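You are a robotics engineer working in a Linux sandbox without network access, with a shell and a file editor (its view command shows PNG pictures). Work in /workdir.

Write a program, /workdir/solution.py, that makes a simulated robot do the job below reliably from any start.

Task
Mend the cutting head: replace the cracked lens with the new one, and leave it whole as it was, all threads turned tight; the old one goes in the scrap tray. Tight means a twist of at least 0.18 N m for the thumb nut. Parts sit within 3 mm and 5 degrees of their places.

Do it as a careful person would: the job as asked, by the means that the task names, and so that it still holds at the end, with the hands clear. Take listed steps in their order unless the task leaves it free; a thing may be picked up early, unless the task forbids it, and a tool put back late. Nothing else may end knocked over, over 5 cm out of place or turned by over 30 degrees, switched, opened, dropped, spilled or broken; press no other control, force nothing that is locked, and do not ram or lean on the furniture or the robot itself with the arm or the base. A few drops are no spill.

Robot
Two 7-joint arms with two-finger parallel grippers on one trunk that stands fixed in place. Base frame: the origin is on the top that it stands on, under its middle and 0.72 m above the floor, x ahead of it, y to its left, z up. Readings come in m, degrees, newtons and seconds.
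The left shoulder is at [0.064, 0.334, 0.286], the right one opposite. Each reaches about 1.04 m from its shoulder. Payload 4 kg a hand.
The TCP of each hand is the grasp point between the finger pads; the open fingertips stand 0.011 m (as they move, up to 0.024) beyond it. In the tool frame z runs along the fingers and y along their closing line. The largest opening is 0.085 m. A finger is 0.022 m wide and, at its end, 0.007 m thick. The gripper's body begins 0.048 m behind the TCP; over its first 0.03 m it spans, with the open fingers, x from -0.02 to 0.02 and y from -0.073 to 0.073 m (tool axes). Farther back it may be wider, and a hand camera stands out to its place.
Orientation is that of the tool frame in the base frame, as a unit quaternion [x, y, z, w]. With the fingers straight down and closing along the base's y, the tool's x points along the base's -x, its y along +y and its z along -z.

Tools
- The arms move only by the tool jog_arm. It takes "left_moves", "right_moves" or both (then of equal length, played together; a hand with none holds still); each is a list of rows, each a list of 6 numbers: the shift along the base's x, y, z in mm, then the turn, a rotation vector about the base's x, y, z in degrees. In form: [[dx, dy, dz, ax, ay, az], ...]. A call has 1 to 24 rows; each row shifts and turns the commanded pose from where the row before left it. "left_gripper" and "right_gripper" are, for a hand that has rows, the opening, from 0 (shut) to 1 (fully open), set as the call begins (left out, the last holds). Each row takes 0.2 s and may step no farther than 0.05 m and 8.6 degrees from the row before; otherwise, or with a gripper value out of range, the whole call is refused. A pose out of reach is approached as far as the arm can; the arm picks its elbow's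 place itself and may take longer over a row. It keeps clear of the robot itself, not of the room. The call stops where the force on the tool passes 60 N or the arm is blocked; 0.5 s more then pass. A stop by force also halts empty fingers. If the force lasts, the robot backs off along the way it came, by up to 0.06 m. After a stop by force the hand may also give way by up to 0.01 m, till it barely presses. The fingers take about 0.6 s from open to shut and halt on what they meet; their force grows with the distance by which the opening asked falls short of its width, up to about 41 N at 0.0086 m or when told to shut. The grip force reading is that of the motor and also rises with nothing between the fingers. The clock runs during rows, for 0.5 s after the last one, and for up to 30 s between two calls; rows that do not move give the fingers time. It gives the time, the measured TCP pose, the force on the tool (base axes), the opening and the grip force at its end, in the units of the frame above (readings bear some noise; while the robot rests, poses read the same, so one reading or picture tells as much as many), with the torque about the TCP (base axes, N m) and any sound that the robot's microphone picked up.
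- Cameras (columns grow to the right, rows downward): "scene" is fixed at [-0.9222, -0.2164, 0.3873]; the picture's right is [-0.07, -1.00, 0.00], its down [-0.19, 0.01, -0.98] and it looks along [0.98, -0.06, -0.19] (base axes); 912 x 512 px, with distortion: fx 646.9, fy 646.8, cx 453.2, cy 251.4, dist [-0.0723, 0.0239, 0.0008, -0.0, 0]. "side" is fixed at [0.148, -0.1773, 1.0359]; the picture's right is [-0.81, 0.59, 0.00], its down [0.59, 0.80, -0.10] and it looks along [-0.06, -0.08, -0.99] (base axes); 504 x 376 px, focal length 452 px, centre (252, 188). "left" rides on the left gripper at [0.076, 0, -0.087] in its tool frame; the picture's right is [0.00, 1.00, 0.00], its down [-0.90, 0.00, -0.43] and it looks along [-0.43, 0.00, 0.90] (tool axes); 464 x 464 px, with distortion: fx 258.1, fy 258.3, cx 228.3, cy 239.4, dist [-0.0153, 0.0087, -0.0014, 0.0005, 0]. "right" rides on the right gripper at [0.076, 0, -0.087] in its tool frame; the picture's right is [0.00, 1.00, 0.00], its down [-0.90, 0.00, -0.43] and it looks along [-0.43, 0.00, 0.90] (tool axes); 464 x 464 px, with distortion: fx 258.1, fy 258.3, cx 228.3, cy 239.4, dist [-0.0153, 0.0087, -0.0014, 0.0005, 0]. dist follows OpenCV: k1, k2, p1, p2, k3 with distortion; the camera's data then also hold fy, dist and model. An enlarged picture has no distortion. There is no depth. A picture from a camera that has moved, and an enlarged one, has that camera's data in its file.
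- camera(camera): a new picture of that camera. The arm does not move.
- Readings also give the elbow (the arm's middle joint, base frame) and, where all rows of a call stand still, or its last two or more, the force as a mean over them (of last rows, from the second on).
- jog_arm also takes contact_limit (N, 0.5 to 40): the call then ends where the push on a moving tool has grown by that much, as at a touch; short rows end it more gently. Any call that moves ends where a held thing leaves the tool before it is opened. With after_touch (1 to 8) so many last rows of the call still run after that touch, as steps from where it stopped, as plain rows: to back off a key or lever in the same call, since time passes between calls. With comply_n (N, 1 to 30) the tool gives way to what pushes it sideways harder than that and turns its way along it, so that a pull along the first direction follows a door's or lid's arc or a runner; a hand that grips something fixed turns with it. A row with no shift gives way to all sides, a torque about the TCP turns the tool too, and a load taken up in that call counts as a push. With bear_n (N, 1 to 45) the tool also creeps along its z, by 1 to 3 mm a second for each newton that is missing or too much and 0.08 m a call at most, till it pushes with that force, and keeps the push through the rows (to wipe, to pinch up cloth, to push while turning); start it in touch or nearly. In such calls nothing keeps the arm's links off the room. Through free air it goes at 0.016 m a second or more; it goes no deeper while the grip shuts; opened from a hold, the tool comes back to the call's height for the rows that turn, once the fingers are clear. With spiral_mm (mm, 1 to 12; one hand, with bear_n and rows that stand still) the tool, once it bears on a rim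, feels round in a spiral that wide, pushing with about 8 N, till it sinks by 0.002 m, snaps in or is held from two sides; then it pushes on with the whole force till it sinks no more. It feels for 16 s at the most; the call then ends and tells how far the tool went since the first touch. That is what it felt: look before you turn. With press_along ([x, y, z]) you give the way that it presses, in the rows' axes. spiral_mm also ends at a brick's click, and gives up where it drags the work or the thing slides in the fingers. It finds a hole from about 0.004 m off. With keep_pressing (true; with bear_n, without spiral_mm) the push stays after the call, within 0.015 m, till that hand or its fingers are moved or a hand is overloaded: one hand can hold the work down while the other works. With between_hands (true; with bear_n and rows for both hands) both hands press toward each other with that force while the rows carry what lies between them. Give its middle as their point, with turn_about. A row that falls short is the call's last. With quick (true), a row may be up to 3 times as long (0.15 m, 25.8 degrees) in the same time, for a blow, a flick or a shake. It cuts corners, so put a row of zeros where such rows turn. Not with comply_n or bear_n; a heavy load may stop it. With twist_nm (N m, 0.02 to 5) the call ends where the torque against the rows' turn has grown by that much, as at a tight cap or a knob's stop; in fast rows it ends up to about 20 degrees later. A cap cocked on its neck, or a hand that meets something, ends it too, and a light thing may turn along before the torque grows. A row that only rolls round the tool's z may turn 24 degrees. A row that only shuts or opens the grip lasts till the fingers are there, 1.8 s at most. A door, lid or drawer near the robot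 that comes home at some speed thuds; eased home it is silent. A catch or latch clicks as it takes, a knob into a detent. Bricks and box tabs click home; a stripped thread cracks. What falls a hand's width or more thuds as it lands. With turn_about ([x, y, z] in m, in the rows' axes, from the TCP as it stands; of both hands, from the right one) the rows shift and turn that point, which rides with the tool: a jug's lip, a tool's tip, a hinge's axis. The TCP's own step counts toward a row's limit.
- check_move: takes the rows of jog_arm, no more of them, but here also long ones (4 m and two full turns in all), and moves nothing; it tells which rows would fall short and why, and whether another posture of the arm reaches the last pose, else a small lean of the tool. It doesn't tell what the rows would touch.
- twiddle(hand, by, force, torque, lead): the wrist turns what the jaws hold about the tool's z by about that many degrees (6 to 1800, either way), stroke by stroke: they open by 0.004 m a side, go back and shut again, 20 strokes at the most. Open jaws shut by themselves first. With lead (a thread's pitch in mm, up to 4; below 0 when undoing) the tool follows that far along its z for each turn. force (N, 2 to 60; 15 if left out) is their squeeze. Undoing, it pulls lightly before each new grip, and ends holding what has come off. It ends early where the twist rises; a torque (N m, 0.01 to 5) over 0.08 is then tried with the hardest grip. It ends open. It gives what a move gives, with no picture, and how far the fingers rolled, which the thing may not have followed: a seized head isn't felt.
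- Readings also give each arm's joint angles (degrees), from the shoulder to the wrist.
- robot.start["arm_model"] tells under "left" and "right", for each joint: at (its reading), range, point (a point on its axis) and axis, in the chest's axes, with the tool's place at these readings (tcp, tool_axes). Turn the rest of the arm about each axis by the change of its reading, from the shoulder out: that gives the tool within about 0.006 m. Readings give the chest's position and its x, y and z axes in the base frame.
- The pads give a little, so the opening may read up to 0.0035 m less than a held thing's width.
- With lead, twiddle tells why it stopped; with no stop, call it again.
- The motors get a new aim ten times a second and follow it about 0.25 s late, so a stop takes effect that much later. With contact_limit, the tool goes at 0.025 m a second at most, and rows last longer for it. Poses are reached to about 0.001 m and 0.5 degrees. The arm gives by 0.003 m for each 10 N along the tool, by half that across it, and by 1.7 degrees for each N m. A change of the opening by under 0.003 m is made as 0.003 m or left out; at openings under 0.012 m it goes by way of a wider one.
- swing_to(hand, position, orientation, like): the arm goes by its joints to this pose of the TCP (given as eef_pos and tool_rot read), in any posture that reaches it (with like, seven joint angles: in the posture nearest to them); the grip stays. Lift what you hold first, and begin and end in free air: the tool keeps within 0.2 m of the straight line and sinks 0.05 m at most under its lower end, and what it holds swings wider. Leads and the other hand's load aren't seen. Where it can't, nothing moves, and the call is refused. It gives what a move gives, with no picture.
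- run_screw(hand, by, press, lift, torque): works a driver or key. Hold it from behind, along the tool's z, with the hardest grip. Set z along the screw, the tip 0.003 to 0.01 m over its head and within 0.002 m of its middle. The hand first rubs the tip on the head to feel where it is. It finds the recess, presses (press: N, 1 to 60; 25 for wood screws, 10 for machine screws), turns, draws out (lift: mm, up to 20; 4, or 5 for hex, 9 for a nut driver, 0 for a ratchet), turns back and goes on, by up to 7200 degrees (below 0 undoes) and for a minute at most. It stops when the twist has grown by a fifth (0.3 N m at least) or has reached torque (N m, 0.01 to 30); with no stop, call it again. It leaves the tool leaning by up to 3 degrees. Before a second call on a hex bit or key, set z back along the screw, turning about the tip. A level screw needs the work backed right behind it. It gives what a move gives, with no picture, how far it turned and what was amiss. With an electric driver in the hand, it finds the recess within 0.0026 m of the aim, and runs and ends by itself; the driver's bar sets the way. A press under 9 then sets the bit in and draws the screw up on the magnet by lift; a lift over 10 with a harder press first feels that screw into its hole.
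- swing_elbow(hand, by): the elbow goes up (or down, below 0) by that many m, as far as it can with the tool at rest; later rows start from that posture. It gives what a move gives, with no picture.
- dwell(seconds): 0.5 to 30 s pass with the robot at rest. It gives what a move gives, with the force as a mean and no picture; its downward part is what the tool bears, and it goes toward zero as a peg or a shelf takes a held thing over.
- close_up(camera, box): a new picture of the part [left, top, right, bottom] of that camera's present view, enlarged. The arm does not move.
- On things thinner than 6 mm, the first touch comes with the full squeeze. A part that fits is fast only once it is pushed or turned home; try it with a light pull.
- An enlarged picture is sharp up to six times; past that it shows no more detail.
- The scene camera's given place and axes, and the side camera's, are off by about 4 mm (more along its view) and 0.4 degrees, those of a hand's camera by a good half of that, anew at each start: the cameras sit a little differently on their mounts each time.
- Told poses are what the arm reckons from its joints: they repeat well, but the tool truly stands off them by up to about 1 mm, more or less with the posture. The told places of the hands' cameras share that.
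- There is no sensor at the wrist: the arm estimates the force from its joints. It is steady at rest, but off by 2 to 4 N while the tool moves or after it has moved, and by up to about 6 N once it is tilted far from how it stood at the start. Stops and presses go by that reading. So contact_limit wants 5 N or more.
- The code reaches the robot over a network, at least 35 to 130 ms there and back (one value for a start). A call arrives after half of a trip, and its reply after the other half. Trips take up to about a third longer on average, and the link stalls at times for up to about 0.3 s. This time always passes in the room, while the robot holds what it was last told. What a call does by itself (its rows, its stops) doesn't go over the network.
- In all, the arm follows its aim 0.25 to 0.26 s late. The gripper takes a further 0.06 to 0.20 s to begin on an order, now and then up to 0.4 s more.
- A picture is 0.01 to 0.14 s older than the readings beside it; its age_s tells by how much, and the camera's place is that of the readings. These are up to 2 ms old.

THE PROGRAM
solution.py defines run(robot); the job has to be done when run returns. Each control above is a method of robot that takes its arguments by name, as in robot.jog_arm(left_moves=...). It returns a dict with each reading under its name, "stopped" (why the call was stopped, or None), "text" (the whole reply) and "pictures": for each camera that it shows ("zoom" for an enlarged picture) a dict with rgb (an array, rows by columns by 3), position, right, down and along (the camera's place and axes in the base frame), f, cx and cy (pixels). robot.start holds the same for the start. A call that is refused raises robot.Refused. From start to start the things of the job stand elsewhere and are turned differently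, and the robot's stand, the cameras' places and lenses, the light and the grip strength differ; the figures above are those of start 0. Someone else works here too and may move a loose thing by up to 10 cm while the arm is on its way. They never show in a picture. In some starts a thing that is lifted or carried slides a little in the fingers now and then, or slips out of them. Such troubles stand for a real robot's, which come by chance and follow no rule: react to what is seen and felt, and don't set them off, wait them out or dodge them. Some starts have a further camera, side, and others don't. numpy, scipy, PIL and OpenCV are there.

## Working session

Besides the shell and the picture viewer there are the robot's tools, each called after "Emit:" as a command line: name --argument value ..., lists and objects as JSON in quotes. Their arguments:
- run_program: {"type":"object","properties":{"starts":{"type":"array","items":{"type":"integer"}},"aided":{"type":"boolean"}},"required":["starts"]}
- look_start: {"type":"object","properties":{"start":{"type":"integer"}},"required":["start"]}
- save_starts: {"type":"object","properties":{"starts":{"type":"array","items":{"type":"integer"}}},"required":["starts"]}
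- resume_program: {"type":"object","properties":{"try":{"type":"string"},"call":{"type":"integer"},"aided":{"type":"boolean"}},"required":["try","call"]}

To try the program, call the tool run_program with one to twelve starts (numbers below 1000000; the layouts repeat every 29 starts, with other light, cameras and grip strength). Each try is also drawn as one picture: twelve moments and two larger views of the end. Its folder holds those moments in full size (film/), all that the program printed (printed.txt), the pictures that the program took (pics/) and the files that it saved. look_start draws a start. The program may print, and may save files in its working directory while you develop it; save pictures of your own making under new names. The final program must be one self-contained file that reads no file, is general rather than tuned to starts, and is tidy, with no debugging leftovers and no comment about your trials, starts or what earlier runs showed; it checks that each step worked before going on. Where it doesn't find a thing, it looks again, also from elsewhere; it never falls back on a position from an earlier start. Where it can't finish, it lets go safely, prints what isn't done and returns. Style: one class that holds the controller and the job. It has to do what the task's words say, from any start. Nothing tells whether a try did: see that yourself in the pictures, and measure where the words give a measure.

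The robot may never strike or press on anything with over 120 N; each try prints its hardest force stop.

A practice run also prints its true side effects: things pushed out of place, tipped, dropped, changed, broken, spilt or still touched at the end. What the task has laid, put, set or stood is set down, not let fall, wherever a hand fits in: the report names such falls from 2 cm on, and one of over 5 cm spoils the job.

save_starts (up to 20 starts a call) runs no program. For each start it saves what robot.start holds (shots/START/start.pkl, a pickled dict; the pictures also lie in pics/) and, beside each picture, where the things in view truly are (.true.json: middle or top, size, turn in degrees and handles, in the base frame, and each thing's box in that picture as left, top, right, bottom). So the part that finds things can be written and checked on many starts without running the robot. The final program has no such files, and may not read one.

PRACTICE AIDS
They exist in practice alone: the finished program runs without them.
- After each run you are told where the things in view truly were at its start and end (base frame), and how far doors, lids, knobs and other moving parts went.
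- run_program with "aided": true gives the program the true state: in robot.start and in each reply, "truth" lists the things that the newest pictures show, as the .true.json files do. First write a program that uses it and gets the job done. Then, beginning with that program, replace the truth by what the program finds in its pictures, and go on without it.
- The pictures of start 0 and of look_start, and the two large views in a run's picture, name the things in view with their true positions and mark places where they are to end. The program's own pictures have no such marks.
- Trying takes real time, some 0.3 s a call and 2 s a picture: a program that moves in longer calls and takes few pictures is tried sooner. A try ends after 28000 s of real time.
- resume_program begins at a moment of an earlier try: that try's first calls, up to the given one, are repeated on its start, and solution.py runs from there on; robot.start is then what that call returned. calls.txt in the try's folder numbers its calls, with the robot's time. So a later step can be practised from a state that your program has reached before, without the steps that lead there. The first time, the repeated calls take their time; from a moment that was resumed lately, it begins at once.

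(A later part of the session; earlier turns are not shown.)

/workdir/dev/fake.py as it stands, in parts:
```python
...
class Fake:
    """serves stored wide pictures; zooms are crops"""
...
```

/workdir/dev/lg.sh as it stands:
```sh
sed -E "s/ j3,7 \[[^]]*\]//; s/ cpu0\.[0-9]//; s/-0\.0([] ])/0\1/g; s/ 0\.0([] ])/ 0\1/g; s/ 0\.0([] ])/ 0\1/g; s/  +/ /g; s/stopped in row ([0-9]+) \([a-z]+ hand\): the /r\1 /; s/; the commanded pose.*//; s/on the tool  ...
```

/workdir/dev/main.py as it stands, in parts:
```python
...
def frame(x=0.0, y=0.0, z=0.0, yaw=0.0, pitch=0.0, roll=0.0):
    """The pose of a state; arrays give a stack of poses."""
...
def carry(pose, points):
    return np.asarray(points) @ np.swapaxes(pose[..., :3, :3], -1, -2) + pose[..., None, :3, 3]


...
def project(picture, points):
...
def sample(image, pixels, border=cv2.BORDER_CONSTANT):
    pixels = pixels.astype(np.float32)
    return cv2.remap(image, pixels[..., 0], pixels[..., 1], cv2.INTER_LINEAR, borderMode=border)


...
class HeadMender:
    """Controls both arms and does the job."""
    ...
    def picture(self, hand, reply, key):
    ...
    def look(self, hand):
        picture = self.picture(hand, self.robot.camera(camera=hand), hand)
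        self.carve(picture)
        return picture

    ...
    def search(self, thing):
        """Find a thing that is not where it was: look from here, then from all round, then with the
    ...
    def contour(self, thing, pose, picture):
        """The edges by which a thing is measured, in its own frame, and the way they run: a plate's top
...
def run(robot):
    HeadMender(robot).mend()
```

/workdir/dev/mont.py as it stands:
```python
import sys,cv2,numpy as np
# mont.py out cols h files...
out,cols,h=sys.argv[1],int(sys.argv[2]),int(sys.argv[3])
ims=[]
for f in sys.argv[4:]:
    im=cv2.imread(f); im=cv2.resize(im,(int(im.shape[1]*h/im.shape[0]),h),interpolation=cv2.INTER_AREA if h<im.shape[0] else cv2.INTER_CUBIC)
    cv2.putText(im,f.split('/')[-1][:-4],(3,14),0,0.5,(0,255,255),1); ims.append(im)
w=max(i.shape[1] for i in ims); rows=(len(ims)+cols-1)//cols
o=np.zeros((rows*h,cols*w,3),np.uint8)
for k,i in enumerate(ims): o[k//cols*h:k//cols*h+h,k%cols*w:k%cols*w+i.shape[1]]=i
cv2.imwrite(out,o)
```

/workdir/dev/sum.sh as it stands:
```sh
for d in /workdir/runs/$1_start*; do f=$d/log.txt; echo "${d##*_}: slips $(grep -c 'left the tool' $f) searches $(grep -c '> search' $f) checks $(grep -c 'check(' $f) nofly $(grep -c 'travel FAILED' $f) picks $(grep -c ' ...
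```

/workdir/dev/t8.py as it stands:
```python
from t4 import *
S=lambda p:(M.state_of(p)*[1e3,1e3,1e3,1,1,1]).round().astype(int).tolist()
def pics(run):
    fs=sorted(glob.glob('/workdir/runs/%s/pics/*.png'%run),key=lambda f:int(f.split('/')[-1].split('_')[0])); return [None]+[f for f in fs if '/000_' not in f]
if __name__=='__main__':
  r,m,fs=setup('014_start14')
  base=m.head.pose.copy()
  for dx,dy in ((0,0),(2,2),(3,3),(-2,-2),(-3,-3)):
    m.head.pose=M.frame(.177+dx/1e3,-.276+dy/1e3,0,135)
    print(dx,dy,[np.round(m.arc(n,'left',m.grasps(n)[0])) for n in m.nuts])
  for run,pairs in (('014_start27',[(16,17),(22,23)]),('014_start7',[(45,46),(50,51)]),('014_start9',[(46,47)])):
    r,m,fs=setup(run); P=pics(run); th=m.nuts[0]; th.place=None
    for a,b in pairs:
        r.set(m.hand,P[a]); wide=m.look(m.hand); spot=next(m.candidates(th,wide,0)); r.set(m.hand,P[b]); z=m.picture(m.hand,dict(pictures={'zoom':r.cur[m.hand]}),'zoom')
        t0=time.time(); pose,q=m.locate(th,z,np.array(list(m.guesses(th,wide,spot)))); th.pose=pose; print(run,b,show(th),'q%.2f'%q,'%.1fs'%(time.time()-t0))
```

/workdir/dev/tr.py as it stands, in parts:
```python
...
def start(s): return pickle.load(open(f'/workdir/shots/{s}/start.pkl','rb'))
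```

Emit:
run_program --starts '[116,117,118,119,120,121,122,123,124,125,126,127]' --aided true

```text
start 116: the program ran to its end; ended at 940 s after 777 calls; force stops 0; side effects: none; picture: runs/016_start116/film.png
truly, at the start (base frame, m): new lens middle [0.023, -0.177, 0.006], turned 125.0 degrees; spacer plate middle [0.177, -0.276, 0.053], turned -45.0 degrees; window cell middle [0.177, -0.276, 0.064], turned -45.0 degrees; nozzle block middle [0.177, -0.276, 0.086], turned -45.0 degrees; thumb nut middle [0.153, -0.252, 0.101], turned -45.0 degrees; thumb nut middle [0.201, -0.3, 0.101], turned -45.0 degrees; cracked lens middle [0.177, -0.276, 0.042], turned -45.0 degrees; scrap top [0.308, -0.414, 0.004], turned -81.0 degrees; leaflet middle [0.275, 0.002, 0.133], turned -38.0 degrees; scrap tray middle [0.308, -0.414, 0.015], turned -81.0 degrees
truly, at the end (base frame, m): new lens middle [0.177, -0.276, 0.042], turned 135.0 degrees; spacer plate middle [0.177, -0.276, 0.053], turned -45.0 degrees; window cell middle [0.177, -0.276, 0.064], turned -45.0 degrees; nozzle block middle [0.177, -0.276, 0.086], turned -45.0 degrees; thumb nut middle [0.153, -0.252, 0.101], turned -70.0 degrees; thumb nut middle [0.201, -0.3, 0.101], turned -139.0 degrees; cracked lens middle [0.31, -0.415, 0.01], turned -82.0 degrees; scrap top [0.308, -0.414, 0.004], turned -81.0 degrees; leaflet middle [0.275, 0.002, 0.133], turned -38.0 degrees
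The cutting head is mended.

start 117: the program ran to its end; ended at 877 s after 645 calls; force stops 0; side effects: none; picture: runs/016_start117/film.png
truly, at the start (base frame, m): new lens middle [0.344, 0.281, 0.006], turned -144.0 degrees; spacer plate middle [0.22, 0.37, 0.053], turned 90.0 degrees; window cell middle [0.22, 0.37, 0.064], turned 90.0 degrees; nozzle block middle [0.22, 0.37, 0.086], turned 90.0 degrees; thumb nut middle [0.22, 0.336, 0.101], turned 90.0 degrees; thumb nut middle [0.22, 0.404, 0.101], turned 90.0 degrees; cracked lens middle [0.22, 0.37, 0.042], turned 90.0 degrees; scrap top [0.172, 0.508, 0.004], turned 115.0 degrees; red lead middle [0.32, -0.118, 0.003]; purple lead middle [0.24, -0.118, 0.003]; scrap tray middle [0.172, 0.508, 0.015], turned 115.0 degrees; blue lead middle [0.16, -0.118, 0.003]; red plug middle [0.341, -0.226, 0.006], turned 180.0 degrees; red plug middle [0.299, -0.226, 0.006], turned 180.0 degrees; purple plug middle [0.261, -0.229, 0.006], turned 180.0 degrees
truly, at the end (base frame, m): new lens middle [0.344, 0.281, 0.006], turned -144.0 degrees; spacer plate middle [0.062, 0.149, 0.005], turned 90.0 degrees; window cell middle [0.313, 0.351, 0.006], turned 90.0 degrees; nozzle block middle [0.152, 0.153, 0.017], turned 90.0 degrees; thumb nut middle [0.287, 0.187, 0.018], turned 115.0 degrees; thumb nut middle [0.225, 0.238, 0.018], turned 69.0 degrees; cracked lens middle [0.187, 0.472, 0.01], turned 38.0 degrees; scrap top [0.172, 0.508, 0.004], turned 115.0 degrees
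Not done: the new lens is not on the head; the spacer plate is not on the head; the window cell is not on the head; the nozzle block is not on the head; the first thumb nut is not on the head; the second thumb nut is not on the head; the first thumb nut is not tightened; the second thumb nut is not tightened; the cracked lens is not in the scrap tray.

start 118: the program ran to its end; ended at 948 s after 784 calls; force stops 0; side effects: none; picture: runs/016_start118/film.png
truly, at the start (base frame, m): new lens middle [0.092, -0.187, 0.006], turned -124.0 degrees; spacer plate middle [0.177, -0.276, 0.053], turned -45.0 degrees; window cell middle [0.177, -0.276, 0.064], turned -45.0 degrees; nozzle block middle [0.177, -0.276, 0.086], turned -45.0 degrees; thumb nut middle [0.153, -0.252, 0.101], turned -45.0 degrees; thumb nut middle [0.201, -0.3, 0.101], turned -45.0 degrees; cracked lens middle [0.177, -0.276, 0.042], turned -45.0 degrees; scrap top [0.31, -0.364, 0.004], turned -78.0 degrees; leaflet middle [0.348, -0.026, 0.133], turned -28.0 degrees; scrap tray middle [0.31, -0.364, 0.015], turned -78.0 degrees
truly, at the end (base frame, m): new lens middle [0.177, -0.276, 0.042], turned -45.0 degrees; spacer plate middle [0.177, -0.276, 0.053], turned -45.0 degrees; window cell middle [0.177, -0.276, 0.064], turned -45.0 degrees; nozzle block middle [0.177, -0.276, 0.086], turned -45.0 degrees; thumb nut middle [0.153, -0.252, 0.101], turned -91.0 degrees; thumb nut middle [0.201, -0.3, 0.101], turned -122.0 degrees; cracked lens middle [0.309, -0.364, 0.01], turned -78.0 degrees; scrap top [0.31, -0.364, 0.004], turned -78.0 degrees; leaflet middle [0.348, -0.026, 0.133], turned -28.0 degrees
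The cutting head is mended.

start 119: the program ran to its end; ended at 902 s after 718 calls; force stops 0; side effects: none; picture: runs/016_start119/film.png
truly, at the start (base frame, m): new lens middle [0.218, -0.094, 0.006], turned -64.0 degrees; spacer plate middle [0.177, -0.276, 0.053], turned -45.0 degrees; window cell middle [0.177, -0.276, 0.064], turned -45.0 degrees; nozzle block middle [0.177, -0.276, 0.086], turned -45.0 degrees; thumb nut middle [0.153, -0.252, 0.101], turned -45.0 degrees; thumb nut middle [0.201, -0.3, 0.101], turned -45.0 degrees; cracked lens middle [0.177, -0.276, 0.042], turned -45.0 degrees; scrap top [0.32, -0.275, 0.004], turned -56.0 degrees; leaflet middle [0.447, -0.071, 0.133], turned -48.0 degrees; scrap tray middle [0.32, -0.275, 0.015], turned -56.0 degrees
truly, at the end (base frame, m): new lens middle [0.177, -0.276, 0.042], turned -45.0 degrees; spacer plate middle [0.177, -0.276, 0.053], turned -45.0 degrees; window cell middle [0.177, -0.276, 0.064], turned -45.0 degrees; nozzle block middle [0.177, -0.276, 0.087], turned -45.0 degrees; thumb nut middle [0.153, -0.252, 0.101], turned -92.0 degrees; thumb nut middle [0.076, -0.151, 0.011], turned -95.0 degrees; cracked lens middle [0.319, -0.276, 0.01], turned -55.0 degrees; scrap top [0.32, -0.275, 0.004], turned -56.0 degrees
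Not done: the second thumb nut is not on the head; the second thumb nut is not tightened.

start 120: the program ran to its end; ended at 799 s after 564 calls; force stops 0; side effects: none; picture: runs/016_start120/film.png
truly, at the start (base frame, m): new lens middle [0.204, -0.013, 0.006], turned 124.0 degrees; spacer plate middle [0.22, 0.27, 0.053], turned 90.0 degrees; window cell middle [0.22, 0.27, 0.064], turned 90.0 degrees; nozzle block middle [0.22, 0.27, 0.086], turned 90.0 degrees; thumb nut middle [0.22, 0.236, 0.101], turned 90.0 degrees; thumb nut middle [0.22, 0.304, 0.101], turned 90.0 degrees; cracked lens middle [0.22, 0.27, 0.042], turned 90.0 degrees; scrap top [0.206, 0.442, 0.004], turned 123.0 degrees; scrap tray middle [0.206, 0.442, 0.015], turned 123.0 degrees; red lead middle [0.32, -0.218, 0.003]; purple lead middle [0.24, -0.218, 0.003]
truly, at the end (base frame, m): new lens middle [0.22, 0.27, 0.042], turned 90.0 degrees; spacer plate middle [0.22, 0.271, 0.053], turned 90.0 degrees; window cell middle [0.22, 0.271, 0.064], turned 90.0 degrees; nozzle block middle [0.22, 0.271, 0.086], turned 90.0 degrees; thumb nut middle [0.22, 0.236, 0.101], turned 116.0 degrees; thumb nut middle [0.22, 0.304, 0.101], turned 107.0 degrees; cracked lens middle [0.214, 0.435, 0.01], turned 93.0 degrees; scrap top [0.206, 0.442, 0.004], turned 123.0 degrees; red lead middle [0.32, -0.218, 0.003]; red plug middle [0.341, -0.326, 0.006], turned 180.0 degrees; red plug middle [0.299, -0.326, 0.006], turned 180.0 degrees; purple lead middle [0.24, -0.218, 0.003]; purple plug middle [0.261, -0.329, 0.006], turned 180.0 degrees; purple plug middle [0.219, -0.329, 0.006], turned 180.0 degrees; blue plug middle [0.181, -0.328, 0.007], turned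 180.0 degrees; blue lead middle [0.16, -0.218, 0.003]
The cutting head is mended.

start 121: the program ran to its end; ended at 791 s after 569 calls; force stops 0; side effects: none; picture: runs/016_start121/film.png
truly, at the start (base frame, m): new lens middle [0.297, 0.155, 0.006], turned 37.0 degrees; spacer plate middle [0.22, 0.22, 0.053], turned 90.0 degrees; window cell middle [0.22, 0.22, 0.064], turned 90.0 degrees; nozzle block middle [0.22, 0.22, 0.086], turned 90.0 degrees; thumb nut middle [0.22, 0.186, 0.101], turned 90.0 degrees; thumb nut middle [0.22, 0.254, 0.101], turned 90.0 degrees; cracked lens middle [0.22, 0.22, 0.042], turned 90.0 degrees; scrap top [0.264, 0.433, 0.004], turned 107.0 degrees; scrap tray middle [0.264, 0.433, 0.015], turned 107.0 degrees
truly, at the end (base frame, m): new lens middle [0.22, 0.22, 0.042], turned 90.0 degrees; spacer plate middle [0.22, 0.22, 0.053], turned 90.0 degrees; window cell middle [0.22, 0.221, 0.064], turned 90.0 degrees; nozzle block middle [0.219, 0.22, 0.086], turned 90.0 degrees; thumb nut middle [0.22, 0.186, 0.101], turned 113.0 degrees; thumb nut middle [0.22, 0.254, 0.101], turned 121.0 degrees; cracked lens middle [0.267, 0.42, 0.01], turned 76.0 degrees; scrap top [0.264, 0.433, 0.004], turned 107.0 degrees; red lead middle [0.32, -0.268, 0.003]; purple lead middle [0.24, -0.268, 0.003]; red plug middle [0.341, -0.376, 0.006], turned 180.0 degrees; red plug middle [0.299, -0.376, 0.006], turned 180.0 degrees; purple plug middle [0.261, -0.379, 0.006], turned 180.0 degrees; purple plug middle [0.219, -0.379, 0.006], turned 180.0 degrees; blue lead middle [0.16, -0.268, 0.003]; blue plug middle [0.181, -0.378, 0.007], turned 180.0 degrees
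The cutting head is mended.

start 122: the program ran to its end; ended at 981 s after 763 calls; force stops 0; side effects: none; picture: runs/016_start122/film.png
truly, at the start (base frame, m): new lens middle [0.114, -0.146, 0.006], turned 104.0 degrees; spacer plate middle [0.177, -0.276, 0.053], turned -45.0 degrees; window cell middle [0.177, -0.276, 0.064], turned -45.0 degrees; nozzle block middle [0.177, -0.276, 0.086], turned -45.0 degrees; thumb nut middle [0.153, -0.252, 0.101], turned -45.0 degrees; thumb nut middle [0.201, -0.3, 0.101], turned -45.0 degrees; cracked lens middle [0.177, -0.276, 0.042], turned -45.0 degrees; scrap top [0.326, -0.474, 0.004], turned -28.0 degrees; leaflet middle [0.455, -0.17, 0.133], turned -41.0 degrees; scrap tray middle [0.326, -0.474, 0.015], turned -28.0 degrees
truly, at the end (base frame, m): new lens middle [0.177, -0.275, 0.042], turned 135.0 degrees; spacer plate middle [0.177, -0.276, 0.053], turned -45.0 degrees; window cell middle [0.177, -0.276, 0.064], turned -45.0 degrees; nozzle block middle [0.178, -0.276, 0.086], turned -45.0 degrees; thumb nut middle [0.153, -0.252, 0.101], turned -115.0 degrees; thumb nut middle [0.201, -0.3, 0.101], turned -111.0 degrees; cracked lens middle [0.33, -0.475, 0.01], turned 123.0 degrees; scrap top [0.326, -0.474, 0.004], turned -28.0 degrees
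The cutting head is mended.

start 123: the program ran to its end; ended at 1028 s after 804 calls; force stops 0; side effects: none; picture: runs/016_start123/film.png
truly, at the start (base frame, m): new lens middle [0.211, -0.135, 0.006], turned 60.0 degrees; spacer plate middle [0.177, -0.276, 0.053], turned -45.0 degrees; window cell middle [0.177, -0.276, 0.064], turned -45.0 degrees; nozzle block middle [0.177, -0.276, 0.086], turned -45.0 degrees; thumb nut middle [0.153, -0.252, 0.101], turned -45.0 degrees; thumb nut middle [0.201, -0.3, 0.101], turned -45.0 degrees; cracked lens middle [0.177, -0.276, 0.042], turned -45.0 degrees; scrap top [0.218, -0.452, 0.004], turned -55.0 degrees; leaflet middle [0.398, 0.016, 0.133], turned -44.0 degrees; scrap tray middle [0.218, -0.452, 0.015], turned -55.0 degrees
truly, at the end (base frame, m): new lens middle [0.176, -0.276, 0.042], turned 135.0 degrees; spacer plate middle [0.177, -0.275, 0.053], turned -45.0 degrees; window cell middle [0.177, -0.276, 0.064], turned -45.0 degrees; nozzle block middle [0.177, -0.275, 0.086], turned -45.0 degrees; thumb nut middle [0.153, -0.252, 0.101], turned -94.0 degrees; thumb nut middle [0.201, -0.3, 0.101], turned -46.0 degrees; cracked lens middle [0.211, -0.441, 0.01], turned -86.0 degrees; scrap top [0.218, -0.452, 0.004], turned -55.0 degrees; leaflet middle [0.398, 0.016, 0.133], turned -44.0 degrees
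The cutting head is mended.

start 124: the program ran to its end; ended at 840 s after 585 calls; force stops 0; side effects: none; picture: runs/016_start124/film.png
truly, at the start (base frame, m): new lens middle [0.413, -0.087, 0.006], turned 49.0 degrees; spacer plate middle [0.42, 0.07, 0.053], turned 90.0 degrees; window cell middle [0.42, 0.07, 0.064], turned 90.0 degrees; nozzle block middle [0.42, 0.07, 0.086], turned 90.0 degrees; thumb nut middle [0.42, 0.036, 0.101], turned 90.0 degrees; thumb nut middle [0.42, 0.104, 0.101], turned 90.0 degrees; cracked lens middle [0.42, 0.07, 0.042], turned 90.0 degrees; scrap top [0.453, 0.275, 0.004], turned 57.0 degrees; leaflet middle [0.172, 0.025, 0.133], turned 87.0 degrees; scrap tray middle [0.453, 0.275, 0.015], turned 57.0 degrees
truly, at the end (base frame, m): new lens middle [0.42, 0.07, 0.042], turned 90.0 degrees; spacer plate middle [0.42, 0.069, 0.053], turned 90.0 degrees; window cell middle [0.42, 0.07, 0.064], turned 90.0 degrees; nozzle block middle [0.42, 0.07, 0.086], turned 90.0 degrees; thumb nut middle [0.42, 0.036, 0.101], turned 122.0 degrees; thumb nut middle [0.42, 0.104, 0.101], turned 103.0 degrees; cracked lens middle [0.45, 0.277, 0.01], turned -123.0 degrees; scrap top [0.453, 0.275, 0.004], turned 57.0 degrees; scrap tray middle [0.453, 0.275, 0.015], turned 57.0 degrees; leaflet middle [0.172, 0.025, 0.133], turned 87.0 degrees
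The cutting head is mended.

start 125: the program ran to its end; ended at 844 s after 586 calls; force stops 0; side effects: none; picture: runs/016_start125/film.png
truly, at the start (base frame, m): new lens middle [0.272, -0.165, 0.006], turned -143.0 degrees; spacer plate middle [0.22, 0.07, 0.053], turned 90.0 degrees; window cell middle [0.22, 0.07, 0.064], turned 90.0 degrees; nozzle block middle [0.22, 0.07, 0.086], turned 90.0 degrees; thumb nut middle [0.22, 0.036, 0.101], turned 90.0 degrees; thumb nut middle [0.22, 0.104, 0.101], turned 90.0 degrees; cracked lens middle [0.22, 0.07, 0.042], turned 90.0 degrees; scrap top [0.21, 0.263, 0.004], turned 101.0 degrees; scrap tray middle [0.21, 0.263, 0.015], turned 101.0 degrees
truly, at the end (base frame, m): new lens middle [0.22, 0.069, 0.042], turned -90.0 degrees; spacer plate middle [0.22, 0.07, 0.053], turned 90.0 degrees; window cell middle [0.22, 0.07, 0.064], turned 90.0 degrees; nozzle block middle [0.22, 0.07, 0.086], turned 90.0 degrees; thumb nut middle [0.22, 0.036, 0.101], turned 130.0 degrees; thumb nut middle [0.22, 0.104, 0.101], turned 113.0 degrees; cracked lens middle [0.214, 0.263, 0.01], turned -81.0 degrees; scrap top [0.21, 0.263, 0.004], turned 101.0 degrees; scrap tray middle [0.21, 0.263, 0.015], turned 101.0 degrees; blue plug middle [0.139, -0.528, 0.007], turned 180.0 degrees; blue plug middle [0.181, -0.528, 0.007], turned 180.0 degrees
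The cutting head is mended.

start 126: the program ran to its end; ended at 950 s after 765 calls; force stops 0; side effects: none; picture: runs/016_start126/film.png
truly, at the start (base frame, m): new lens middle [0.1, -0.208, 0.006], turned 58.0 degrees; spacer plate middle [0.177, -0.276, 0.053], turned -45.0 degrees; window cell middle [0.177, -0.276, 0.064], turned -45.0 degrees; nozzle block middle [0.177, -0.276, 0.086], turned -45.0 degrees; thumb nut middle [0.153, -0.252, 0.101], turned -45.0 degrees; thumb nut middle [0.201, -0.3, 0.101], turned -45.0 degrees; cracked lens middle [0.177, -0.276, 0.042], turned -45.0 degrees; scrap top [0.408, -0.381, 0.004], turned -28.0 degrees; leaflet middle [0.334, -0.039, 0.133], turned -46.0 degrees; scrap tray middle [0.408, -0.381, 0.015], turned -28.0 degrees
truly, at the end (base frame, m): new lens middle [0.177, -0.276, 0.042], turned -45.0 degrees; spacer plate middle [0.177, -0.276, 0.053], turned -45.0 degrees; window cell middle [0.177, -0.276, 0.064], turned -45.0 degrees; nozzle block middle [0.177, -0.276, 0.086], turned -45.0 degrees; thumb nut middle [0.153, -0.252, 0.101], turned -92.0 degrees; thumb nut middle [0.201, -0.3, 0.101], turned -134.0 degrees; cracked lens middle [0.395, -0.376, 0.01], turned -58.0 degrees; scrap top [0.408, -0.381, 0.004], turned -28.0 degrees; leaflet middle [0.334, -0.039, 0.133], turned -46.0 degrees
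The cutting head is mended.

start 127: the program ran to its end; ended at 947 s after 755 calls; force stops 0; side effects: none; picture: runs/016_start127/film.png
truly, at the start (base frame, m): new lens middle [0.046, -0.147, 0.006], turned -174.0 degrees; spacer plate middle [0.177, -0.276, 0.053], turned -45.0 degrees; window cell middle [0.177, -0.276, 0.064], turned -45.0 degrees; nozzle block middle [0.177, -0.276, 0.086], turned -45.0 degrees; thumb nut middle [0.153, -0.252, 0.101], turned -45.0 degrees; thumb nut middle [0.201, -0.3, 0.101], turned -45.0 degrees; cracked lens middle [0.177, -0.276, 0.042], turned -45.0 degrees; scrap top [0.361, -0.354, 0.004], turned -75.0 degrees; leaflet middle [0.385, -0.026, 0.133], turned -39.0 degrees; scrap tray middle [0.361, -0.354, 0.015], turned -75.0 degrees
truly, at the end (base frame, m): new lens middle [0.177, -0.276, 0.042], turned -45.0 degrees; spacer plate middle [0.177, -0.276, 0.053], turned -45.0 degrees; window cell middle [0.177, -0.276, 0.064], turned -45.0 degrees; nozzle block middle [0.177, -0.275, 0.086], turned -45.0 degrees; thumb nut middle [0.153, -0.252, 0.101], turned -90.0 degrees; thumb nut middle [0.201, -0.3, 0.101], turned -132.0 degrees; cracked lens middle [0.36, -0.356, 0.01], turned -74.0 degrees; scrap top [0.361, -0.354, 0.004], turned -75.0 degrees; leaflet middle [0.385, -0.026, 0.133], turned -39.0 degrees
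The cutting head is mended.
```

```bash
cd /workdir && sh dev/sum.sh 016; sh dev/lg.sh runs/016_start117/log.txt | awk '/approach cracked/{f=1} f' | grep "> \|STOP\|Stopped" | grep -v "measure_" | head -24 | cut -c1-140; echo; sh dev/lg.sh runs/016_start119/log.txt | grep "> \|STOP\|Stopped\|check" | tail -22 | cut -c1-180
```

```text
start116: slips 1 searches 1 checks 0 nofly 0 picks 13 spiral 0 swings 1 
start117: slips 2 searches 1 checks 0 nofly 0 picks 7 spiral 0 swings 3 Stopped: the cracked lens is nowhere to be seen.
start118: slips 0 searches 0 checks 0 nofly 0 picks 12 spiral 0 swings 1 
start119: slips 1 searches 2 checks 0 nofly 0 picks 14 spiral 0 swings 1 Stopped: row 3 steps farther than a row can; nothing moved.
start120: slips 0 searches 1 checks 0 nofly 0 picks 13 spiral 0 swings 1 
start121: slips 0 searches 0 checks 0 nofly 0 picks 12 spiral 0 swings 1 
start122: slips 0 searches 0 checks 1 nofly 1 picks 12 spiral 0 swings 1 
start123: slips 0 searches 1 checks 8 nofly 1 picks 15 spiral 0 swings 5 
start124: slips 2 searches 2 checks 0 nofly 0 picks 14 spiral 0 swings 1 
start125: slips 0 searches 1 checks 0 nofly 0 picks 14 spiral 0 swings 1 
start126: slips 0 searches 0 checks 1 nofly 1 picks 12 spiral 0 swings 1 
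start127: slips 0 searches 0 checks 1 nofly 0 picks 12 spiral 0 swings 1 
 > approach cracked lens -> tray via tray grasp [-4.9 0 29.1 0 -18.0 0]
 > pick cracked lens True
#352 521s r follow<travel [171.5 489.7 138.3 85.6 -23.5 -0.2] F [-1.0 -0.3 1.7] T-0.19 w0.0 STOP r8 held thing left the tool
 > put cracked lens tray now None
 > locate p24 cracked lens [186.4 472.0 4.0 38.3 0 0] q0.92 TRUE [187 472] z4 yaw38 tilt180
 > locate p25 cracked lens [150.4 430.7 15.0 57.4 0 0] q0.07 TRUE [187 472] z4 yaw38 tilt180
 > locate p27 cracked lens [186.7 472.4 4.0 38.3 0 0] q1.00 TRUE [187 472] z4 yaw38 tilt180
 > locate p28 cracked lens [142.5 434.6 15.0 37.9 0 0] q0.17 TRUE [187 472] z4 yaw38 tilt180
 > locate p29 cracked lens [300.9 250.2 0 35.9 0 0] q0.18 TRUE [187 472] z4 yaw38 tilt180
 > locate p30 cracked lens [228.1 504.4 15.0 41.1 0 0] q0.07 TRUE [187 472] z4 yaw38 tilt180
 > locate p32 cracked lens [186.5 471.9 4.0 38.3 0 0] q0.90 TRUE [187 472] z4 yaw38 tilt180
 > locate p33 cracked lens [299.4 248.7 0 36.1 0 0] q0.22 TRUE [187 472] z4 yaw38 tilt180
 > locate p34 cracked lens [142.5 438.7 0 38.5 0 0] q0.12 TRUE [187 472] z4 yaw38 tilt180
 > locate p35 cracked lens [377.1 313.4 12.0 35.7 0 0] q0.17 TRUE [187 472] z4 yaw38 tilt180
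 > locate p37 cracked lens [186.2 472.0 4.0 38.3 0 0] q1.00 TRUE [187 472] z4 yaw38 tilt180
 > locate p38 cracked lens [302.6 251.6 0 35.8 0 0] q0.17 TRUE [187 472] z4 yaw38 tilt180
 > locate p39 cracked lens [150.1 439.6 15.0 35.2 0 0] q0.11 TRUE [187 472] z4 yaw38 tilt180
 > locate p40 cracked lens [223.7 501.7 4.0 38.5 0 0] q0.22 TRUE [187 472] z4 yaw38 tilt180
 > locate p42 cracked lens [133.3 -322.3 0 86.3 0 0] q0.22 TRUE [187 472] z4 yaw38 tilt180
 > locate p43 cracked lens [341.9 -319.2 0 144.6 0 0] q0.00 TRUE [187 472] z4 yaw38 tilt180
 > locate p44 cracked lens [285.0 -315.8 0 19.4 0 0] q0.10 TRUE [187 472] z4 yaw38 tilt180
 > locate p45 cracked lens [201.3 -312.4 0 136.8 0 0] q0.12 TRUE [187 472] z4 yaw38 tilt180
 > locate p46 cracked lens [242.8 -327.1 0 -178.4 0 0] q0.10 TRUE [187 472] z4 yaw38 tilt180
 > locate p48 cracked lens [140.6 -372.6 0 88.5 0 0] q0.33 TRUE [187 472] z4 yaw38 tilt180

 > locate p56 second thumb nut [219.4 -219.5 112.7 -134.5 74.5 0] q0.00 TRUE [203 -224] z-2 yaw81 tilt159 cpu2.9
 > locate p57 second thumb nut [225.8 -304.1 47.6 114.4 90.0 0] q0.47 TRUE [203 -224] z-2 yaw81 tilt159 cpu2.4
 > locate p59 second thumb nut [214.6 -247.4 6.2 127.4 74.5 0] q0.47 TRUE [203 -224] z-2 yaw81 tilt159 cpu2.6
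 > locate p60 second thumb nut [178.7 -235.5 21.2 -177.5 74.5 0] q0.33 TRUE [153 -252] z84 yaw-92 tilt0 cpu2.6
 > locate p61 second thumb nut [216.2 -307.8 17.7 95.9 90.0 0] q0.35 TRUE [203 -224] z-2 yaw81 tilt159 cpu1.8
 > locate p62 second thumb nut [233.4 -275.1 11.2 -135.2 74.5 0] q0.51 TRUE [203 -224] z-2 yaw81 tilt159 cpu2.4
 > locate p63 second thumb nut [220.5 -292.1 32.3 117.3 74.5 0] q0.47 TRUE [203 -224] z-2 yaw81 tilt159 cpu2.9
 > locate p64 second thumb nut [202.2 -208.7 104.6 -134.8 74.5 0] q0.44 TRUE [203 -224] z-2 yaw81 tilt159 cpu2.8
 > locate p66 second thumb nut [200.4 -225.7 35.0 180.0 0 180.0] q0.54 TRUE [203 -224] z-2 yaw81 tilt159 cpu2.3
 > locate p67 second thumb nut [204.1 -259.1 17.7 -52.3 90.0 0] q0.37 TRUE [203 -224] z-2 yaw81 tilt159 cpu1.8
 > locate p68 second thumb nut [18.5 -38.6 12.7 44.2 90.0 0] q0.39 TRUE [153 -252] z84 yaw-92 tilt0 cpu2.3
 > locate p69 second thumb nut [179.3 -223.2 11.2 -135.6 74.5 0] q0.42 TRUE [153 -252] z84 yaw-92 tilt0 cpu2.2
 > locate p70 second thumb nut [228.7 -240.4 94.7 -135.9 74.5 0] q0.44 TRUE [203 -224] z-2 yaw81 tilt159 cpu2.2
 > locate p71 second thumb nut [207.2 -204.9 147.1 -136.0 74.5 0] q0.00 TRUE [203 -224] z-2 yaw81 tilt159 cpu2.6
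 > locate p73 second thumb nut [206.8 -218.6 39.7 174.7 -14.1 -163.9] q0.70 TRUE [203 -224] z-2 yaw81 tilt159 cpu2.1
 > search second thumb nut cpu63.0
 > approach second thumb nut -> head via bench grasp [13.4 0 -4.4 180.0 45.0 180.0]
 > locate p74 second thumb nut [204.5 -216.4 39.7 127.1 10.5 -161.3] q0.68 TRUE [203 -224] z-2 yaw81 tilt159
 > pick second thumb nut True
Stopped: row 3 steps farther than a row can; nothing moved.
 > locate p75 second thumb nut [61.6 -155.4 12.7 -164.0 -90.0 0] q0.82 TRUE [76 -151] z-11 yaw-95 tilt75
 > put second thumb nut bench now astray
```

```bash
cd /workdir && python3 - <<'EOF'
import glob,subprocess,re
def pics(run):
    fs=sorted(glob.glob('/workdir/runs/%s/pics/*.png'%run),key=lambda f:int(f.split('/')[-1].split('_')[0])); return [None]+[f for f in fs if '/000_' not in f]
a=pics('016_start117'); b=pics('016_start119'); c=pics('016_start121')
log=open('runs/016_start121/log.txt').read()
sel=[a[27],a[24]]+[c[int(re.findall(r'locate p(\d+) %s'%n,log)[k])] for n,k in (('cracked lens',0),('new lens',1),('spacer',0),('window',0),('nozzle',0))]+[b[66],b[73],b[74],b[58],b[55]]
subprocess.run(['python3','dev/mont.py','/tmp/m.png','4','330']+sel)
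EOF
sh dev/lg.sh runs/016_start119/log.txt | awk '/approach second thumb nut -> head/{f=1} f' | grep "> \|STOP\|follow" | head -12 | cut -c1-150
```

```text
 > approach second thumb nut -> head via head grasp [0.0 0 44.8 0 0 0]
 > locate p42 second thumb nut [212.2 -187.7 0 0 0 0] q0.00 TRUE [203 -224] z-2 yaw81 tilt159
 > pick second thumb nut False
 > locate p44 second thumb nut [176.4 -220.6 6.2 -12.4 74.5 0] q0.47 TRUE [203 -224] z-2 yaw81 tilt159 cpu2.0
 > locate p45 second thumb nut [170.4 -305.9 21.2 -26.8 74.5 0] q0.36 TRUE [153 -252] z84 yaw-92 tilt0 cpu2.7
 > locate p46 second thumb nut [199.3 -287.7 17.7 -31.5 90.0 0] q0.00 TRUE [203 -224] z-2 yaw81 tilt159 cpu2.4
#660 792s l follow<travel [171.6 -187.3 200.8 1.6 -0.5 0.1] F [0.0 -0.6 -0.8] T0.05 w44.4 
 > locate p48 second thumb nut [199.7 -226.8 35.0 180.0 0 180.0] q0.62 TRUE [203 -224] z-2 yaw81 tilt159 cpu2.1
 > locate p49 second thumb nut [183.7 -223.2 21.2 -139.7 74.5 0] q0.41 TRUE [153 -252] z84 yaw-92 tilt0 cpu2.6
 > locate p50 second thumb nut [233.9 -273.0 21.2 -139.6 74.5 0] q0.41 TRUE [203 -224] z-2 yaw81 tilt159 cpu2.6
 > locate p51 second thumb nut [236.2 -241.3 99.7 -131.9 74.5 0] q0.00 TRUE [203 -224] z-2 yaw81 tilt159 cpu2.6
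#667 805s l follow<travel [211.2 -147.5 199.7 -73.6 0.3 -0.2] F [-0.6 -1.0 0.2] T0.02 w44.4 
```

View /tmp/m.png

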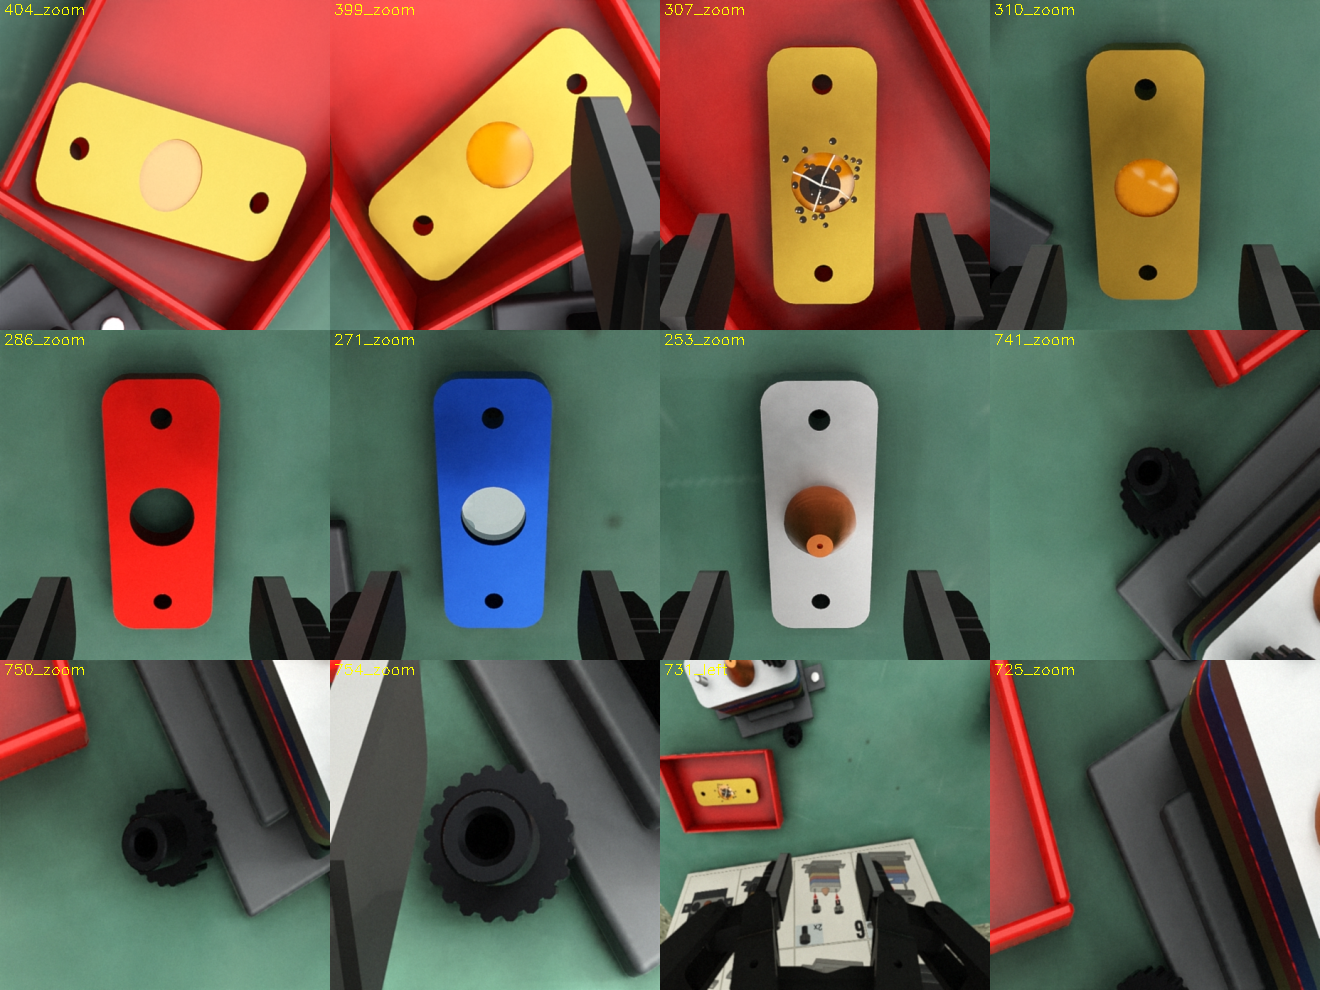

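```bash
cd /workdir/dev && cat > t11.py <<'EOF'
from t8 import *
D=[]
for d in sorted(glob.glob('../runs/01[456]_*')):
    run=d.split('/')[-1]; log=open(d+'/log.txt').read(); P=pics(run); L=int(run.split('start')[1])%29
    r=Fake(L); m=M.HeadMender(r); g=re.search(r'measure_head \[(.*?)\] cam \[(.*?)\]',log); m.hand='left'
    m.camera_error['left']=np.array(g.group(2).split(),float)/1e3
    r.set('left',P[1]); m.look('left')
    for g in re.finditer(r'> (locate) p(\d+) \w+ thumb nut \[(.*?)\] q([\d.]+) TRUE \[(.*?)\]',log):
        if float(g.group(4))<0.25 or not re.search(r'pic %s left'%g.group(2),log): continue
        pose=M.frame(*np.array(g.group(3).split(),float)/[1e3,1e3,1e3,1,1,1]); r.set('left',P[int(g.group(2))]); z=m.picture('left',dict(pictures={'zoom':r.cur['left']}),'zoom')
        z['position']=r.cur['left']['position']*1.0
        hs=np.array(re.findall(r'\ds l \S+ \[(.*?)\]',log[:g.start()])[-1].split(),float)/[1e3,1e3,1e3,1,1,1]; H=M.frame(*hs); z['position']+=H[:3,:3]@m.camera_error['left']
        true=np.linalg.norm(M.carry(pose,[(0,0,.0175)])[0,:2]*1e3-np.array(g.group(5).split(),float))<7
        D.append((true,float(g.group(4)),m,z,pose,run+':'+g.group(2)))
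def contrast(m,z,pose,off,ratio):
    pts,ways=m.contour(m.nuts[0],pose,z); px=M.project(z,M.carry(pose,pts)); al=M.project(z,M.carry(pose,pts+1e-4*ways))-px; al/=np.linalg.norm(al,axis=1,keepdims=True); ac=al[:,::-1]*(-1,1)
    sc=z['f']/np.linalg.norm(pose[:3,3]-z['position'])
    i,o=M.sample(z['hsv'][...,2],px+np.array([-1,1])[:,None,None]*off*sc*ac)
    return (o>ratio*i).mean()
T=np.array([d[0] for d in D]); q=np.array([d[1] for d in D]); print(T.sum(),(~T).sum(),'edge',np.sort(q[T])[:10],np.sort(q[~T])[-5:])
for off in (.0008,.0012,.002):
  for ratio in (1.2,1.35,1.5):
    c=np.array([contrast(*d[2:5],off,ratio) for d in D]); a=(c+q)/2
    print(off,ratio,np.sort(c[T])[:6].round(2),np.sort(c[~T])[-4:].round(2),'avg',np.sort(a[T])[:6].round(2),np.sort(a[~T])[-4:].round(2))
EOF
python3 t11.py
```

```text
162 28 edge [0.35 0.51 0.54 0.54 0.62 0.64 0.64 0.68 0.68 0.7 ] [0.47 0.47 0.5  0.51 0.55]
0.0008 1.2 [0.34 0.38 0.62 0.69 0.74 0.75] [0.4  0.44 0.49 0.62] avg [0.36 0.61 0.62 0.67 0.67 0.7 ] [0.45 0.46 0.46 0.55]
0.0008 1.35 [0.32 0.33 0.56 0.65 0.71 0.71] [0.33 0.39 0.46 0.52] avg [0.33 0.59 0.61 0.62 0.66 0.69] [0.43 0.43 0.44 0.49]
0.0008 1.5 [0.24 0.29 0.51 0.6  0.62 0.69] [0.31 0.37 0.38 0.4 ] avg [0.3  0.57 0.58 0.6  0.64 0.67] [0.41 0.41 0.42 0.42]
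0.0012 1.2 [0.39 0.42 0.7  0.76 0.82 0.83] [0.48 0.5  0.56 0.74] avg [0.39 0.64 0.69 0.69 0.69 0.73] [0.48 0.49 0.5  0.61]
0.0012 1.35 [0.37 0.38 0.66 0.75 0.77 0.79] [0.38 0.47 0.49 0.65] avg [0.36 0.63 0.66 0.67 0.69 0.73] [0.45 0.47 0.47 0.56]
0.0012 1.5 [0.33 0.36 0.62 0.74 0.77 0.79] [0.35 0.41 0.49 0.61] avg [0.34 0.62 0.66 0.67 0.68 0.72] [0.43 0.44 0.45 0.54]
0.002 1.2 [0.44 0.65 0.86 0.89 0.92 0.92] [0.52 0.57 0.58 0.8 ] avg [0.5  0.69 0.72 0.73 0.73 0.76] [0.5  0.5  0.52 0.64]
0.002 1.35 [0.43 0.52 0.83 0.85 0.88 0.89] [0.51 0.56 0.57 0.74] avg [0.43 0.67 0.7  0.71 0.71 0.76] [0.47 0.49 0.51 0.61]
0.002 1.5 [0.4  0.45 0.83 0.85 0.87 0.88] [0.49 0.53 0.57 0.68] avg [0.4  0.67 0.7  0.7  0.71 0.76] [0.45 0.49 0.5  0.58]
```

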